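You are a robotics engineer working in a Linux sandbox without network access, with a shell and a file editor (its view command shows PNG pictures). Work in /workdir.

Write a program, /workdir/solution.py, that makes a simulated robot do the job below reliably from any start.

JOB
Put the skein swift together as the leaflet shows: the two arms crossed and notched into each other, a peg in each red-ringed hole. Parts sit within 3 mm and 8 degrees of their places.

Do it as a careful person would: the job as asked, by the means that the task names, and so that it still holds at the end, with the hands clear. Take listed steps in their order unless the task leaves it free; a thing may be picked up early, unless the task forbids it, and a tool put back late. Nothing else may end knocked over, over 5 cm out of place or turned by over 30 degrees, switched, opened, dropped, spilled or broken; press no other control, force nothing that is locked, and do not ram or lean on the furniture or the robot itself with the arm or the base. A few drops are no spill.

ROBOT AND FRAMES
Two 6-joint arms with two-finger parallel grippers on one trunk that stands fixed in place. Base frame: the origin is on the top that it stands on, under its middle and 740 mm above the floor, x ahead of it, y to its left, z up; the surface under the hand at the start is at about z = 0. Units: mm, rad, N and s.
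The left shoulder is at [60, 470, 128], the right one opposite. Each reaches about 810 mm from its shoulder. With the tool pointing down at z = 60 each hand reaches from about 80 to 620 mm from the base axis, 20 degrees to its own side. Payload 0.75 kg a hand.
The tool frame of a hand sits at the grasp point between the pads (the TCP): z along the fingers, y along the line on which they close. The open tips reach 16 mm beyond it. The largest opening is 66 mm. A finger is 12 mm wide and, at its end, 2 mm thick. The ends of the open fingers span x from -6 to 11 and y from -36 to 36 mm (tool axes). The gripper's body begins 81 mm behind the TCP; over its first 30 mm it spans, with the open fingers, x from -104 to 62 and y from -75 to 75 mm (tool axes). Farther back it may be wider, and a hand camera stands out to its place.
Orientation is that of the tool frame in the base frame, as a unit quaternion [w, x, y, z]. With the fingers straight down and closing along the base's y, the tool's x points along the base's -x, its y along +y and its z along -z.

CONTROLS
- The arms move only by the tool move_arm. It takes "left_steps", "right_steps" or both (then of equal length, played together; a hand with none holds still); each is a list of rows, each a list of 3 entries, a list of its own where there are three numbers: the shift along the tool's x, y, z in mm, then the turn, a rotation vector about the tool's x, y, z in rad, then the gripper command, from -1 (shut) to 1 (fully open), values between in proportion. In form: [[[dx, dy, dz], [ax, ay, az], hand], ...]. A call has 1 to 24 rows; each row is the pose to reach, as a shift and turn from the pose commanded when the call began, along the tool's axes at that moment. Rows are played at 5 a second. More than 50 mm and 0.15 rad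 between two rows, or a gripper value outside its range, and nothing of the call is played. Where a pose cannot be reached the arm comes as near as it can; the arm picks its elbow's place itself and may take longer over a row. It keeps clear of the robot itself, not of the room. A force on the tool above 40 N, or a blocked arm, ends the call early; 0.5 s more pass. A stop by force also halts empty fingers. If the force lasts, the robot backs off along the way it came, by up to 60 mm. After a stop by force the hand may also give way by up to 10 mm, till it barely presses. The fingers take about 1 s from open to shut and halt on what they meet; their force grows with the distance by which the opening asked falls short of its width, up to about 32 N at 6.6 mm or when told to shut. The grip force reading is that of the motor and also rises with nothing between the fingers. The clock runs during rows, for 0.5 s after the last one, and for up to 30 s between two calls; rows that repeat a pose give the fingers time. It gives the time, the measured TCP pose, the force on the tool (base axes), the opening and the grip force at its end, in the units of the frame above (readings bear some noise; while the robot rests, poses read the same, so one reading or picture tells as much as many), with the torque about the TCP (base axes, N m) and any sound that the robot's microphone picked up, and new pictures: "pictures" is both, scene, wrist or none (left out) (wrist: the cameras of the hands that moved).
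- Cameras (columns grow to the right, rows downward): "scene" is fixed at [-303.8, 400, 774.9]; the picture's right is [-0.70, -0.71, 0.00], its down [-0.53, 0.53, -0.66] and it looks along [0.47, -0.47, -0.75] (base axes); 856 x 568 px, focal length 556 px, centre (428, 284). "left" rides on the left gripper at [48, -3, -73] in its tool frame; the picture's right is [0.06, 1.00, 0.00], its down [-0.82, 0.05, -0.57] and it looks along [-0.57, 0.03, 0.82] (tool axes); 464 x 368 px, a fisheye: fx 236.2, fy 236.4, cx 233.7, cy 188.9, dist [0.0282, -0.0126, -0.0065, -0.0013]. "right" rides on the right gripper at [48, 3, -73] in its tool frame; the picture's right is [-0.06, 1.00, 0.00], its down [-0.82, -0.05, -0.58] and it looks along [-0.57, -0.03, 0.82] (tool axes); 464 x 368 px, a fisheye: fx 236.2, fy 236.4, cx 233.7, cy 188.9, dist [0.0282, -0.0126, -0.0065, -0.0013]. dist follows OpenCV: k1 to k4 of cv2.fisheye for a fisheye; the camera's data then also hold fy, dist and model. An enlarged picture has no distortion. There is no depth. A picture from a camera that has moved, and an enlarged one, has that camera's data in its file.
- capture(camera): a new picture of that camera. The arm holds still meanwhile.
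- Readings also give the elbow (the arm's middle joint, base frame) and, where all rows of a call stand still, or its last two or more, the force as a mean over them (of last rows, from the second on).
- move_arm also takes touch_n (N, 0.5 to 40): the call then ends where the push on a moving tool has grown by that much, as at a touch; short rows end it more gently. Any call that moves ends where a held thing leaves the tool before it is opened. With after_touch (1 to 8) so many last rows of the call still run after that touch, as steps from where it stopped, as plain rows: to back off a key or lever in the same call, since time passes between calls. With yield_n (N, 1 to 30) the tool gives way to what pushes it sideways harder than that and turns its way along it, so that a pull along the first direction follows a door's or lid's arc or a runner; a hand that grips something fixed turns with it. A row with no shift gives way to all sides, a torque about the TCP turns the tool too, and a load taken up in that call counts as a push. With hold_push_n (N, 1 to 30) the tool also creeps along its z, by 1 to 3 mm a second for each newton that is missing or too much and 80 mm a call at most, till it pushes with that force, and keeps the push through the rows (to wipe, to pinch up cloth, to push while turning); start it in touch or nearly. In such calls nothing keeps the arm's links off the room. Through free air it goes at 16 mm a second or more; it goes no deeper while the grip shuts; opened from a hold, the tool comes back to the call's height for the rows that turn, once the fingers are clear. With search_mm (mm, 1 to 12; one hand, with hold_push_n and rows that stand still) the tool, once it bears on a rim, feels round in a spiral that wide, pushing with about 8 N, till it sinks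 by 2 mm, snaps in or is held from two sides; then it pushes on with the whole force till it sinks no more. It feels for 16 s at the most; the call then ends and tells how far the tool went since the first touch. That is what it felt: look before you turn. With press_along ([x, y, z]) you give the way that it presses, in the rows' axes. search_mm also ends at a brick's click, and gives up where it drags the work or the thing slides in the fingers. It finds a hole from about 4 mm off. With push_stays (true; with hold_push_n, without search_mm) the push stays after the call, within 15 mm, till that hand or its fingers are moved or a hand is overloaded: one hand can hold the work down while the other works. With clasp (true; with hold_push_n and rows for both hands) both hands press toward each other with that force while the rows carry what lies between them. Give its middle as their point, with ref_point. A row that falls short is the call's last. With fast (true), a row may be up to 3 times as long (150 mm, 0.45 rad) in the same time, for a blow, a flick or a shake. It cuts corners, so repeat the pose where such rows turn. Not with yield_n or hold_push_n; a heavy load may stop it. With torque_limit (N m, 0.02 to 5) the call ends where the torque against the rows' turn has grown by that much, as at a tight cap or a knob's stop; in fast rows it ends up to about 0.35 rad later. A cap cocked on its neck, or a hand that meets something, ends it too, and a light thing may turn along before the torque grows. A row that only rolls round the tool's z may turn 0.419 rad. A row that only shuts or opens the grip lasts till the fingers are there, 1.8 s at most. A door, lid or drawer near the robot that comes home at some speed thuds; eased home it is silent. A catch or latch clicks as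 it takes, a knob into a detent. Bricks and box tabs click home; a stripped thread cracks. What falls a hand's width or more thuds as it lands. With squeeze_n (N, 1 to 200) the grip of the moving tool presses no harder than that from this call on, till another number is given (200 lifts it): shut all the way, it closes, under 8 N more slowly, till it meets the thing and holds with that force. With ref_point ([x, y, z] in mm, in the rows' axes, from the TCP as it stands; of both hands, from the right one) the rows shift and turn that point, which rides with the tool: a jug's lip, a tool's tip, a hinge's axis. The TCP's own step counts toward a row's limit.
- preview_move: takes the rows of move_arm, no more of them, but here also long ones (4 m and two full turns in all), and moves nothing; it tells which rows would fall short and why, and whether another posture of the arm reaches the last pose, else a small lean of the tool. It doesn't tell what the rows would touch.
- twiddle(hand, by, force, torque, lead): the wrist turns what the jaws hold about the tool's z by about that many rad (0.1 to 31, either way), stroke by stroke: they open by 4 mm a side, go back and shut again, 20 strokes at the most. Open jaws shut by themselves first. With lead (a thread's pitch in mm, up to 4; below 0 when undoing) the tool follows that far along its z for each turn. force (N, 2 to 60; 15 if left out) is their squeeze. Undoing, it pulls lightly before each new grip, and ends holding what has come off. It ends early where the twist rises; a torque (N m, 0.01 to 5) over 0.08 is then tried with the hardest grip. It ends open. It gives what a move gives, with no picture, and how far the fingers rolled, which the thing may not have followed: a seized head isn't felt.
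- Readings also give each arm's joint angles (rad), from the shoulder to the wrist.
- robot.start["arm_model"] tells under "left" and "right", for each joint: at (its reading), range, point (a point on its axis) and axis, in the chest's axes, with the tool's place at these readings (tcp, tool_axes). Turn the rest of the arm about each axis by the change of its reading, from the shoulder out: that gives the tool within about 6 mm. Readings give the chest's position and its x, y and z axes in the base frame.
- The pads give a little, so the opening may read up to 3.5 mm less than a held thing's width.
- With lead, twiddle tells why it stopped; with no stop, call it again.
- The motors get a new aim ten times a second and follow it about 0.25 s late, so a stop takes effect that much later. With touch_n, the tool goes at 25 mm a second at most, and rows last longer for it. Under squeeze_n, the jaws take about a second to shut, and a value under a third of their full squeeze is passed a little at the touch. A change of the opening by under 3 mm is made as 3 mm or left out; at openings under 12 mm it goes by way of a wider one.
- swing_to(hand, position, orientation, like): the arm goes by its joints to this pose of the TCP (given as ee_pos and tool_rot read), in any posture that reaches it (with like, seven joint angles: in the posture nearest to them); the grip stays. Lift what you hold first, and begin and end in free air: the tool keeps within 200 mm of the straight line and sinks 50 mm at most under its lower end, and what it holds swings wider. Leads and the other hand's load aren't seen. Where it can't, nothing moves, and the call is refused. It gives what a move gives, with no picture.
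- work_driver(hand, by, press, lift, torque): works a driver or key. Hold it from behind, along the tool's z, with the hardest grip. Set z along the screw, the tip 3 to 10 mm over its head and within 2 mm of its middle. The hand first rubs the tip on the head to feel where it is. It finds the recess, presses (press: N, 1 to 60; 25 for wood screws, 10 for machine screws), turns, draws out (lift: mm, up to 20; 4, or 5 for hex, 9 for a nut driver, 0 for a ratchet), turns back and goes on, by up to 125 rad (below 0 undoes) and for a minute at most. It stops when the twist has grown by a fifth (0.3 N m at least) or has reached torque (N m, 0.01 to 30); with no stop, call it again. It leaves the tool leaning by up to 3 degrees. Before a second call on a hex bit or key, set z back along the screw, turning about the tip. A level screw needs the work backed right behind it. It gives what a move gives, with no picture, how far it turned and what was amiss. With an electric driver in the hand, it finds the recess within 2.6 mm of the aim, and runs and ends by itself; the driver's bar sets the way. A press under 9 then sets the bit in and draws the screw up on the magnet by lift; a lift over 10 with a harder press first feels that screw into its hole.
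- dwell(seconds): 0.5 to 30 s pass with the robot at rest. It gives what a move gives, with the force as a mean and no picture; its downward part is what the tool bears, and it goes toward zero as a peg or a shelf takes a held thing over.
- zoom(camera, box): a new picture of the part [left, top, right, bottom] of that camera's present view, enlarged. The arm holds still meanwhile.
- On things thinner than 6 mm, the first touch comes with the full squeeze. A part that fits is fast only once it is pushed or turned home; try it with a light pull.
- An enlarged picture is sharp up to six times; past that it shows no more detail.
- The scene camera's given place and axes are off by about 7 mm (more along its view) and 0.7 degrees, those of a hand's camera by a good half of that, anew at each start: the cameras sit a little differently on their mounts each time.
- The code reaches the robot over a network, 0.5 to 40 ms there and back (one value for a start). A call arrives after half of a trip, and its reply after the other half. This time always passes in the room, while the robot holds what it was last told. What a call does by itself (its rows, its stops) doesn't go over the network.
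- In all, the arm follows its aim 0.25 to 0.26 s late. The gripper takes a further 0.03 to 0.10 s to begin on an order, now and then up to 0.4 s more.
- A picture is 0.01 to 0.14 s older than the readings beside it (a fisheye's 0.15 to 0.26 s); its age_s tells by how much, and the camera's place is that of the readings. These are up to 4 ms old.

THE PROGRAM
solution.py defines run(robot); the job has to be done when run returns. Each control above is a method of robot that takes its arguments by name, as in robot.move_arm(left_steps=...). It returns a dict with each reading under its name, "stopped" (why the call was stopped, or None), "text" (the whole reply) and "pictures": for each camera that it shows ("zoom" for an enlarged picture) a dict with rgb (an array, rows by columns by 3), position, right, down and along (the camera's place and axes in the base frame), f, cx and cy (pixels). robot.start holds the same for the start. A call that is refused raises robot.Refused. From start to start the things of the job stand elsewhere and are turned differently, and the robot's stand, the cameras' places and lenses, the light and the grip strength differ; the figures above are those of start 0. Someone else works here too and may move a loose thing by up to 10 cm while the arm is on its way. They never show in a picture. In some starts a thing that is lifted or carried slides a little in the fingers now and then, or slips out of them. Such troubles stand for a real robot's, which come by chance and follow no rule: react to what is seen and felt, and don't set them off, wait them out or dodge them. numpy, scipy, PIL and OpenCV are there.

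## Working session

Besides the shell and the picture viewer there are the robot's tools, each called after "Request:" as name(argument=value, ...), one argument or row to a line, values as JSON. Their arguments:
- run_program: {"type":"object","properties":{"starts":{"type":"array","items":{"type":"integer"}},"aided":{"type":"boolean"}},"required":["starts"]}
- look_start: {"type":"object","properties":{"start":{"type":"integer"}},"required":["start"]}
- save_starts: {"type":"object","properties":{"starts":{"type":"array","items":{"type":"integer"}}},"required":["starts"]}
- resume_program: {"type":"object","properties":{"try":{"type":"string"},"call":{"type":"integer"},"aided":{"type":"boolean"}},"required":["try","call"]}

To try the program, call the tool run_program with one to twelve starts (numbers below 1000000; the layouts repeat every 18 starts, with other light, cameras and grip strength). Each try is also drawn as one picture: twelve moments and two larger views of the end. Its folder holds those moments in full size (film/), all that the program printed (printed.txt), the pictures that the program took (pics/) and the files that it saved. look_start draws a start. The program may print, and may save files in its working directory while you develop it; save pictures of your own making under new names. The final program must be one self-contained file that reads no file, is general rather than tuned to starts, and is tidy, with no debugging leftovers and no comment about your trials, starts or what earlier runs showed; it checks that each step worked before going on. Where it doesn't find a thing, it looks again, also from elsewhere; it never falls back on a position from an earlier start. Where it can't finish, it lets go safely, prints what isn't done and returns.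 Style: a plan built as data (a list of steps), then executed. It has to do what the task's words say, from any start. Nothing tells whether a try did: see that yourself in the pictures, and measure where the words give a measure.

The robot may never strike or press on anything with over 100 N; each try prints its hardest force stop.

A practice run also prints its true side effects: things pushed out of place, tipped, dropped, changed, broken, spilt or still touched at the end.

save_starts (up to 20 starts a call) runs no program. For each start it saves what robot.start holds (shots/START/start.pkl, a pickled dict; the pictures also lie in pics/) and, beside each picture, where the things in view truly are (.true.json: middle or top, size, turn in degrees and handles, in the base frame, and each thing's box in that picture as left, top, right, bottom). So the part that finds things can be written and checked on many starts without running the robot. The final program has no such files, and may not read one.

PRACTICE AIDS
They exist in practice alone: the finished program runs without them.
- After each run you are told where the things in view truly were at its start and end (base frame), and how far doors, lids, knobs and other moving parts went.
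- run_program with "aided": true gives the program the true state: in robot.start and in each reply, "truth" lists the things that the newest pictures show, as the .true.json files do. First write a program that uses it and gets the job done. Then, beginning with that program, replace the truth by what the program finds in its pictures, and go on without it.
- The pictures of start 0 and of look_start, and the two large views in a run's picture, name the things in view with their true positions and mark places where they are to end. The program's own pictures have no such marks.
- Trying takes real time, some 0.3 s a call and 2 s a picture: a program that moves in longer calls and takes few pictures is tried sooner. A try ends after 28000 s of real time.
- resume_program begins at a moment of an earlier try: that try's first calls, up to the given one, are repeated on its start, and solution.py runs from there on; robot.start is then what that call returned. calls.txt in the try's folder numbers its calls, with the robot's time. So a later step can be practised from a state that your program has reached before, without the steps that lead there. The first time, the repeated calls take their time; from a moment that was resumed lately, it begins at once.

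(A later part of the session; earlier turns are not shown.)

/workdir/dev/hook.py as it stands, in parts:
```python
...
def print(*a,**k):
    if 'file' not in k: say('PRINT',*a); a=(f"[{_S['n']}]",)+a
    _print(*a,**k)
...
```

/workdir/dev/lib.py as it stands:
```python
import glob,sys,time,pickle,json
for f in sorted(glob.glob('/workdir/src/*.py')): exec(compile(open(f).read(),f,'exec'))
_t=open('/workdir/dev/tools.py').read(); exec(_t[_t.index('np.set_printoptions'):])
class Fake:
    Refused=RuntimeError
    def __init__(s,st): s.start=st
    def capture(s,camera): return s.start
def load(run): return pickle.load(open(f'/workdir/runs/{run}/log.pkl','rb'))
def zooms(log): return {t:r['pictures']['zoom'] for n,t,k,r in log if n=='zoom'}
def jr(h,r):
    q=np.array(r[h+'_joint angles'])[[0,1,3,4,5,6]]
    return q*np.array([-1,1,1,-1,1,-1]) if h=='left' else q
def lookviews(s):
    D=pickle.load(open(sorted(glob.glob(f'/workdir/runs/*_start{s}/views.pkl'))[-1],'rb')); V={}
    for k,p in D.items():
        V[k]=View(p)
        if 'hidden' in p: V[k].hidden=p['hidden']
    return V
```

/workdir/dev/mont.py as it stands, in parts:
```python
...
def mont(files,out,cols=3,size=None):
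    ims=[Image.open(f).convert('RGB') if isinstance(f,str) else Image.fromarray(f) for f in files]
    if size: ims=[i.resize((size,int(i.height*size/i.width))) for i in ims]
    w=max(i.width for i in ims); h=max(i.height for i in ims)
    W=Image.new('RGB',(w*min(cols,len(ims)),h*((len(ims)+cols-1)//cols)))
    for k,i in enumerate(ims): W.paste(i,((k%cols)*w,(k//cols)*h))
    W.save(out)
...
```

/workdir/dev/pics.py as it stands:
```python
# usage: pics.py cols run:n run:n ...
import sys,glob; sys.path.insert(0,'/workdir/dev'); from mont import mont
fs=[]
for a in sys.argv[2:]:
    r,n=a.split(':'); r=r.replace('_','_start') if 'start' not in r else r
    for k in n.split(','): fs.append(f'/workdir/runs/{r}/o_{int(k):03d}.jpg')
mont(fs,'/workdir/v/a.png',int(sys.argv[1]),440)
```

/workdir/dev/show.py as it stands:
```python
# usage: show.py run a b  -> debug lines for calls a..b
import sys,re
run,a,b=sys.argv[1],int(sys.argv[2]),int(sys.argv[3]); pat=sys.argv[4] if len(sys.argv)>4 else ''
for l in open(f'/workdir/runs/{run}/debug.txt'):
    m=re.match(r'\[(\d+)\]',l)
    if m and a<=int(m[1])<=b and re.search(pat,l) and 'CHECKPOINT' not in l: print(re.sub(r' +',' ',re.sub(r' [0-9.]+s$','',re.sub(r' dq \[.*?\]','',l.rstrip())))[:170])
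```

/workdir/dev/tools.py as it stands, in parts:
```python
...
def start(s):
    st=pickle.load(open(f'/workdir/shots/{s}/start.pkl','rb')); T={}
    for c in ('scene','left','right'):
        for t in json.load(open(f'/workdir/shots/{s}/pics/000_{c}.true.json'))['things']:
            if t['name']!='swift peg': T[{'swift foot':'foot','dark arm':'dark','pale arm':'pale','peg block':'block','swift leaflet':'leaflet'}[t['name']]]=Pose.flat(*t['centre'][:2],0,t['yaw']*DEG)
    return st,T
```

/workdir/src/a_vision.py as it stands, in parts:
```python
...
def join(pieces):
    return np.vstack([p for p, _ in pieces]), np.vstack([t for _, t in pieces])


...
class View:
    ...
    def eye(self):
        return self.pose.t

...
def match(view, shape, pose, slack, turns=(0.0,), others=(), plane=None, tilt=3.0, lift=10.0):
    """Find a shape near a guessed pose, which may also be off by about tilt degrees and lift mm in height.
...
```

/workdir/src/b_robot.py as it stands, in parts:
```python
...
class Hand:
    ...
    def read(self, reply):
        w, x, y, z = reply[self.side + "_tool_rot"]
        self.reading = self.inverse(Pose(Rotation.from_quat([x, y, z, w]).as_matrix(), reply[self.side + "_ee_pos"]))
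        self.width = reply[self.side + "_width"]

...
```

```bash
cd /workdir && cat > dev/s2.py <<'E'
exec(open('/workdir/dev/lib.py').read())
import re
N={'foot':'foot','dark arm':'dark','pale arm':'pale','peg block':'block','leaflet':'leaflet'}
for r in sorted(glob.glob('runs/01[34]_start*')):
    s=int(r.split('start')[1]); st,T=start(s%18); eye=np.array(st['pictures']['scene']['position']); P={}; Hs={}
    for l in open(r+'/debug.txt'):
        m=re.match(r'\[(\d+)\] +(search|spot) (.*?) ok .*?\[(.*?)\]',l)
        if m and int(m[1])<=5: P[N[m[3]]]=np.array(m[4].split(),float)
        elif m and int(m[1])<=12 and m[3] in N: Hs.setdefault(N[m[3]],[]).append(np.array(m[4].split(),float))
    Q={n:eye+(p-eye)*(0-eye[2])/(p[2]-eye[2]) for n,p in P.items()}
    def e(D): return ' '.join('%3.0f'%np.linalg.norm((D[n]-D['foot']-T[n].t+T['foot'].t)[:2]) if n in D and n in T and 'foot' in D else '  -' for n in ('dark','pale','block','leaflet'))
    print(r[5:].ljust(12),'raw',e(P),' proj',e(Q),' abs foot %3.0f'%np.linalg.norm((Q['foot']-T['foot'].t)[:2]) if 'foot' in Q else '', 'hands',{n:[int(np.linalg.norm((p-T[n].t)[:2])) for p in v] for n,v in Hs.items() if n in('block','leaflet') and n in T})
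E
python3 dev/s2.py
```

```text
013_start0   raw   1   4   5   4  proj   1   3   1   5  abs foot  15 hands {'block': [12, 8], 'leaflet': [15, 17]}
013_start1   raw   0   -   5   6  proj   1   -   1   6  abs foot  10 hands {'block': [23, 25], 'leaflet': [19, 75]}
013_start3   raw   -   -   9  35  proj   -   -  10  11  abs foot  61 hands {'block': [58, 15], 'leaflet': [4, 15]}
014_start10  raw   3   4   1   7  proj   2   3   1   2  abs foot   8 hands {'leaflet': [33, 19], 'block': [3]}
014_start11  raw   1   -   1   4  proj   4   -   4   4  abs foot   9 hands {'block': [7, 6], 'leaflet': [17, 11]}
014_start12  raw   2   5   2   4  proj   1   3   0   1  abs foot  14 hands {'block': [10, 29], 'leaflet': [7, 43]}
014_start14  raw   3  10   5   5  proj   4   4   4   2  abs foot  14 hands {'block': [37, 7], 'leaflet': [9, 9]}
014_start15  raw   4   -  27  39  proj  11   -  21  21  abs foot  35 hands {'block': [21, 20], 'leaflet': [43]}
014_start16  raw   -   -   5   -  proj   -   -   5   -  abs foot   7 hands {'block': [33, 24]}
014_start2   raw   5   3   2   -  proj   6   8   2   -  abs foot  17 hands {'block': [12, 9]}
014_start4   raw   2   4   2   7  proj   4   6   4   4  abs foot   7 hands {'block': [25, 11], 'leaflet': [47, 25]}
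014_start5   raw   1   3  22   3  proj   2   2  22   2  abs foot  20 hands {'leaflet': [18, 14], 'block': [17]}
014_start6   raw   -   -   4   -  proj   -   -   3   -  abs foot  18 hands {'block': [10]}
014_start7   raw   2   -   1   3  proj   2   -   2   2  abs foot   4 hands {'block': [20, 9], 'leaflet': [19, 11]}
014_start8   raw   4   7   7   8  proj   2   2   1   1  abs foot  18 hands {'leaflet': [22, 15], 'block': [5]}
```

```bash
cd /workdir && python3 - <<'E'
import sys; sys.path.insert(0,'dev'); from mont import mont
mont([f'runs/{r}/o_005.jpg' for r in ('013_start1','013_start3','014_start15','014_start5','014_start7','014_start16')],'v/a.png',3,640)
E
for r in 013_start1 013_start3 014_start15 014_start5 014_start7 014_start16; do python3 dev/show.py $r 5 5 | cut -c1-75 | tr '\n' ';'; echo; done
```

```text
[5] search foot ok s0.18 n122 e16.20 [184.1 -57.5 -2.6] yaw-0.0 ax[-0. 0.4];[5] search dark arm ok s0.90 n198 e7.80 [177. 96.3 -2.6] yaw-7.0 ax[-0.9 -1;[5] search pale arm FAIL s0.83 n184 e9.31 ;[5] search peg block ok s0.67 n84 e4.97 [ 263.2 -335.1 -6.7] yaw118.5 ax[-1;[5] search leaflet ok s0.28 n159 e6.79 [493.1 16.5 4.6] yaw-96.9 ax[ 1.4 -0;[5] route left 1 -> [-1.1 -0.1 1.3 0. 2. 0. ];
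[5] search foot ok s0.40 n142 e12.07 [167.4 -71.2 -20.4] yaw-0.0 ax[3. 1.5];[5] search dark arm FAIL ;[5] search pale arm FAIL ;[5] search peg block ok s0.87 n93 e10.55 [ 91.2 -304.7 -9.4] yaw118.4 ax[ 2;[5] search leaflet ok s0.29 n172 e10.78 [ 421.8 -238.2 -1.8] yaw-97.3 ax[3.;[5] route left 1 -> [-1.1 -0.1 1.3 0. 2. 0. ];
[5] search foot ok s0.33 n137 e11.90 [154.8 -54.2 -22.2] yaw0.0 ax[ 0.9 -1.;[5] search dark arm ok s0.98 n245 e6.42 [193.9 178.9 -19.2] yaw-0.1 ax[ 0.4;[5] search pale arm FAIL s0.74 n220 e6.83 ;[5] search peg block ok s0.85 n93 e13.95 [ 228.6 -336.8 -13.4] yaw89.7 ax[ ;[5] search leaflet ok s0.38 n109 e6.03 [ 473.5 -131.8 -5.3] yaw-91.7 ax[ 0.;[5] route left 1 -> [-1.1 -0.1 1.3 0. 2. 0. ];
[5] search foot ok s0.32 n148 e8.64 [170.9 -34.8 1.9] yaw0.0 ax[ 0.4 -1.4] ;[5] search dark arm ok s0.79 n284 e6.41 [262.8 151.2 2.5] yaw176.6 ax[-0.2 ;[5] search pale arm ok s0.92 n268 e6.13 [208.9 284.6 -0.1] yaw169.2 ax[-0.8;[5] search peg block ok s0.63 n93 e9.82 [ 90.9 -217.6 1. ] yaw-2.9 ax[-1.6 ;[5] search leaflet ok s0.35 n176 e6.58 [ 416.7 -140. 3.7] yaw-102.2 ax[ 2.1;[5] route left 1 -> [-1.1 -0.1 1.3 0. 2. 0. ];
[5] search foot ok s0.43 n141 e12.18 [166.8 -1.2 -5.9] yaw0.0 ax[ 0.6 -0.3];[5] search dark arm ok s0.98 n276 e9.43 [249. 258.3 -5.1] yaw173.9 ax[0.3 0;[5] search pale arm FAIL s0.93 n261 e9.57 ;[5] search peg block ok s0.92 n93 e9.07 [ 219.4 -191.5 -6.7] yaw112.4 ax[0.;[5] search leaflet ok s0.18 n179 e9.52 [458.6 -49.6 -3. ] yaw-79.8 ax[2.3 0;[5] route left 1 -> [-1.1 -0.1 1.3 0. 2. 0. ];
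[5] search foot ok s0.31 n143 e12.23 [192.5 -43.4 0.3] yaw0.0 ax[-0.3 0.2] ;[5] search dark arm FAIL ;[5] search pale arm FAIL ;[5] search peg block ok s0.95 n93 e8.64 [189.3 251.2 2.2] yaw72.1 ax[-0.1 -;[5] search leaflet ok s0.66 n122 e3.99 [-208.5 -98.6 13.9] yaw91.1 ax[-1.9 ;[5] route left 1 -> [-1.1 -0.1 1.3 0. 2. 0. ];
```

View /workdir/v/a.png

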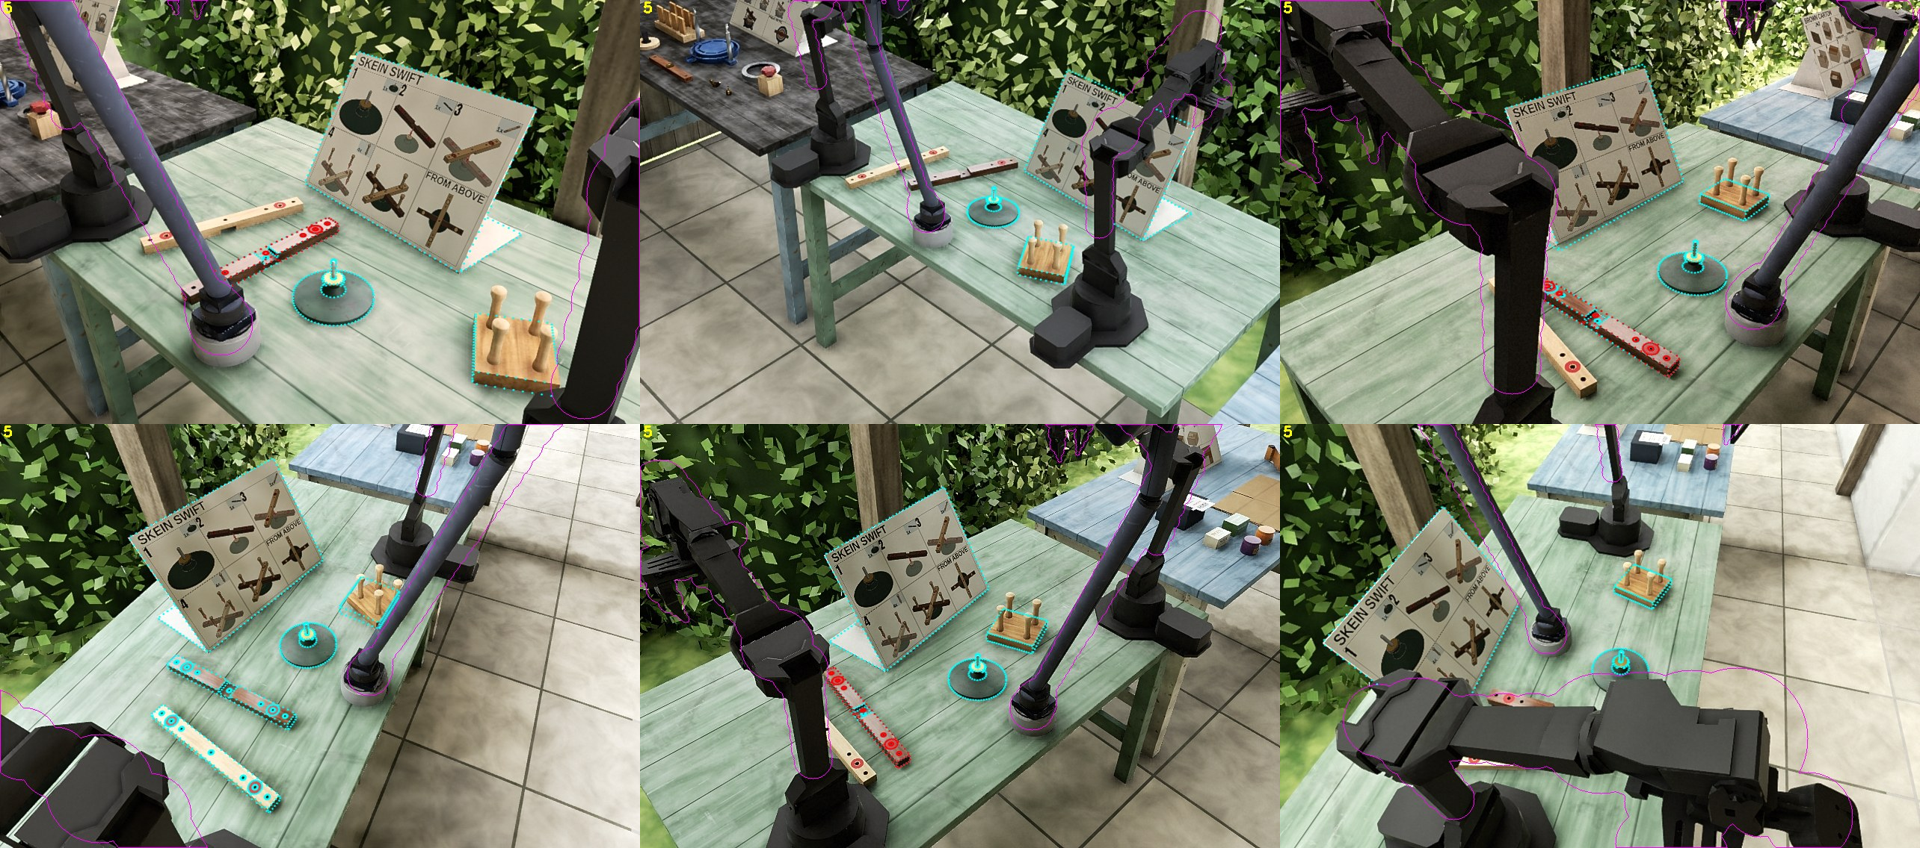

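```bash
cd /workdir && python3 dev/show.py 014_start5 258 281 'peg 4|pale|MISS' | cut -c1-120 | head -24; python3 dev/show.py 014_start5 286 313 'MISS|FAIL' | cut -c1-100;  for r in runs/01[34]_*; do grep -A8 "lower True" $r/debug.txt | grep -E "spot (peg [0-9]|pale|dark)" | tail -n +1 | grep "peg" | sed -E 's/.*(ok|FAIL) (s[0-9.]+) (n[0-9]+) (e[0-9.]+).*ax(\[.*\]) d(\[.*\]).*/\2 \4 ax\5 d\6/' | tr -s ' ' | tr '\n' ';'; done | cut -c1-2500; python3 dev/pics.py 4 014_5:263,266,275,277,279,283,305,313
```

```text
[259] spot_load peg 4 ok s0.95 n106 e0.33 [138.6 31.8 89.6] yaw112.6 ax[-0.1 -0.6] d[ 0.3 -0.3 0.6]
[260] spot pale arm ok s0.91 n170 e1.52 [169.3 -56.9 44.3] yaw127.8 ax[-0.1 0.4] d[-1.6 0.5 0.9]
[262] track peg 4 ok s0.91 n86 e0.46 [102. 35.1 77.1] yaw112.8 ax[-0.1 -0.2] d[ 0. -0.1 0. ]
[262] track pale arm ok s0.82 n181 e1.07 [168.9 -56.9 43.1] yaw127.6 ax[0. 0.2] d[-0.4 0. -1.2]
[262] watch MISS [ 3.2 0.7 27.4] yaw -14.8 tilt [-0.1 -0.2]
[264] track peg 4 ok s0.92 n85 e0.46 [101.3 33.5 68.9] yaw112.7 ax[-0.2 -0.1] d[-0. -0. 0.1]
[264] track pale arm ok s0.85 n171 e0.98 [168.8 -56.9 43. ] yaw127.6 ax[0.2 0.2] d[-0.2 0. -0.1]
[264] watch MISS [ 2.6 -0.9 19. ] yaw -14.9 tilt [-0.2 -0.1]
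[269] track peg 4 ok s0.92 n84 e0.46 [99.3 35.2 66. ] yaw112.5 ax[-0.2 -0. ] d[ 0. -0. 0.]
[269] track pale arm ok s0.84 n170 e0.97 [168.6 -56.6 42.8] yaw127.6 ax[0.3 0.2] d[-0.1 0.2 -0.2]
[269] watch MISS [ 0.8 0.7 16.2] yaw -15.1 tilt [-0.2 -0. ]
[275] track peg 4 ok s0.92 n77 e0.51 [99.1 36.9 59.9] yaw112.3 ax[-0.2 0.1] d[ 0. -0. 0.]
[275] track pale arm ok s0.76 n174 e1.09 [169.5 -57. 39.4] yaw127.9 ax[0.2 0.7] d[ 0.9 -0.4 -3.3]
[275] watch MISS [ 0.1 2.9 14.5] yaw -15.5 tilt [-0.2 0.1]
[277] track peg 4 ok s0.91 n77 e0.53 [99.5 35.8 55.8] yaw112.6 ax[0.1 0.1] d[-0.5 1.3 -0.1]
[277] track pale arm ok s0.65 n175 e1.17 [170.1 -57.1 36.5] yaw128.5 ax[0. 1.] d[ 0.5 -0.1 -2.9]
[277] watch MISS [ 1.1 2.7 13.8] yaw -16.0 tilt [0.1 0.1]
[279] track peg 4 ok s0.91 n80 e0.53 [98.3 35.4 55. ] yaw112.7 ax[ 0.7 -0.9] d[-0.7 2. -0. ]
[279] track pale arm ok s0.64 n177 e1.19 [170.1 -56.8 35.9] yaw129.2 ax[-0.1 1.2] d[ 0. 0.4 -0.6]
[279] watch MISS [ 0.8 2.6 14.1] yaw -16.5 tilt [ 0.7 -0.9]
[281] track peg 4 ok s0.64 n85 e0.70 [98.8 33.3 54. ] yaw112.7 ax[ 0.6 -0.1] d[ 0.1 0.1 -0.2]
[281] track pale arm ok s0.60 n172 e1.21 [169.9 -56.6 35.7] yaw129.1 ax[-0.1 1.3] d[-0.2 0.2 -0.1]
[281] watch MISS [ 1.5 0.2 13.4] yaw -16.4 tilt [ 0.6 -0.1]
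[290] watch MISS [-1.3 -0.9 28.3] yaw 29.7 tilt [0.2 0.5]
[292] watch MISS [ 1.2 0.4 20.8] yaw 30.5 tilt [-0.1 -0.1]
[295] watch MISS [-0.6 1.2 18.6] yaw 30.8 tilt [-0.2 -0.2]
[301] watch MISS [-0.4 2.3 15. ] yaw 31.1 tilt [-0.3 0. ]
[303] watch MISS [-0.3 2.2 15. ] yaw 31.3 tilt [ 0.4 -0.8]
[305] watch MISS [ 0.5 1.3 14.9] yaw 31.9 tilt [ 0.5 -2.7]
[307] watch MISS [-0.4 2.2 14.4] yaw 32.2 tilt [ 0.9 -4.6]
[309] watch MISS [ 1. 1.8 13.6] yaw 31.1 tilt [ 2. -4.9]
[311] watch MISS [ 2.1 1.8 13.1] yaw 29.5 tilt [ 3.3 -5.1]
[313] track pale arm FAIL s0.51 n177 e1.23 
s0.98 e2.04 ax[-1.4 -1. ] d[0.3 0.3 0.5];s1.00 e2.29 ax[-0.7 -1.2] d[ 0.5 -0.5 1.8];s0.76 e1.07 ax[-0.9 -1.4] d[ 0.1 -0.2 1.4];s0.97 e1.04 ax[ 0.9 -1.3] d[-0.2 -0.2 1. ];s0.98 e2.08 ax[ 0.2 -0.9] d[ 0.5 0.8 -0.4];s0.95 e2.90 ax[-0. -1.5] d[0.2 0.6 0.4];s1.00 e1.92 ax[ 0.3 -1. ] d[0.1 0.1 0.9];s1.00 e1.61 ax[-0.1 -1.1] d[ 0.4 -0.5 1.3];s0.95 e2.27 ax[-0.6 -1.1] d[-0. -0.1 1.7];s0.90 e1.01 ax[ 0.2 -0.8] d[ 0. -0.4 1.5];s0.95 e2.58 ax[-1.3 0.1] d[0.2 0.2 2.2];s0.98 e1.47 ax[-2. -1.8] d[0.5 0.3 0.4];s0.95 e1.31 ax[-2.3 -0.7] d[ 1. 0.2 -0.4];s0.93 e2.12 ax[-1.4 -1.8] d[ 0.3 -0.2 1.4];s0.86 e1.19 ax[-0.5 1.5] d[-0.1 0.2 1.5];s0.96 e1.82 ax[ 0.5 -1.1] d[-0.2 0.2 1.1];s0.98 e2.29 ax[ 0.8 -0.9] d[-0.1 0.2 0.6];s0.87 e1.27 ax[ 0.7 -0.7] d[-0.3 -0.7 2.1];s0.86 e1.59 ax[ 0.2 -0.4] d[-0.2 -0.3 1. ];s0.96 e1.39 ax[ 0.1 -1.3] d[ 0.1 -0.6 2.2];s0.98 e2.19 ax[-0.3 -1. ] d[ 0. -0.3 1.7];s0.98 e2.70 ax[-0.6 -1. ] d[-0.1 -0.2 1.8];Traceback (most recent call last):
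  File "/workdir/dev/pics.py", line 7, in <module>
    mont(fs,'/workdir/v/a.png',int(sys.argv[1]),440)
    ~~~~^^^^^^^^^^^^^^^^^^^^^^^^^^^^^^^^^^^^^^^^^^^^
  File "/workdir/dev/mont.py", line 4, in mont
    ims=[Image.open(f).convert('RGB') if isinstance(f,str) else Image.fromarray(f) for f in files]
         ~~~~~~~~~~^^^
    fp = builtins.open(filename, "rb")
FileNotFoundError: [Errno 2] No such file or directory: '/workdir/runs/014_start5/o_263.jpg'
```

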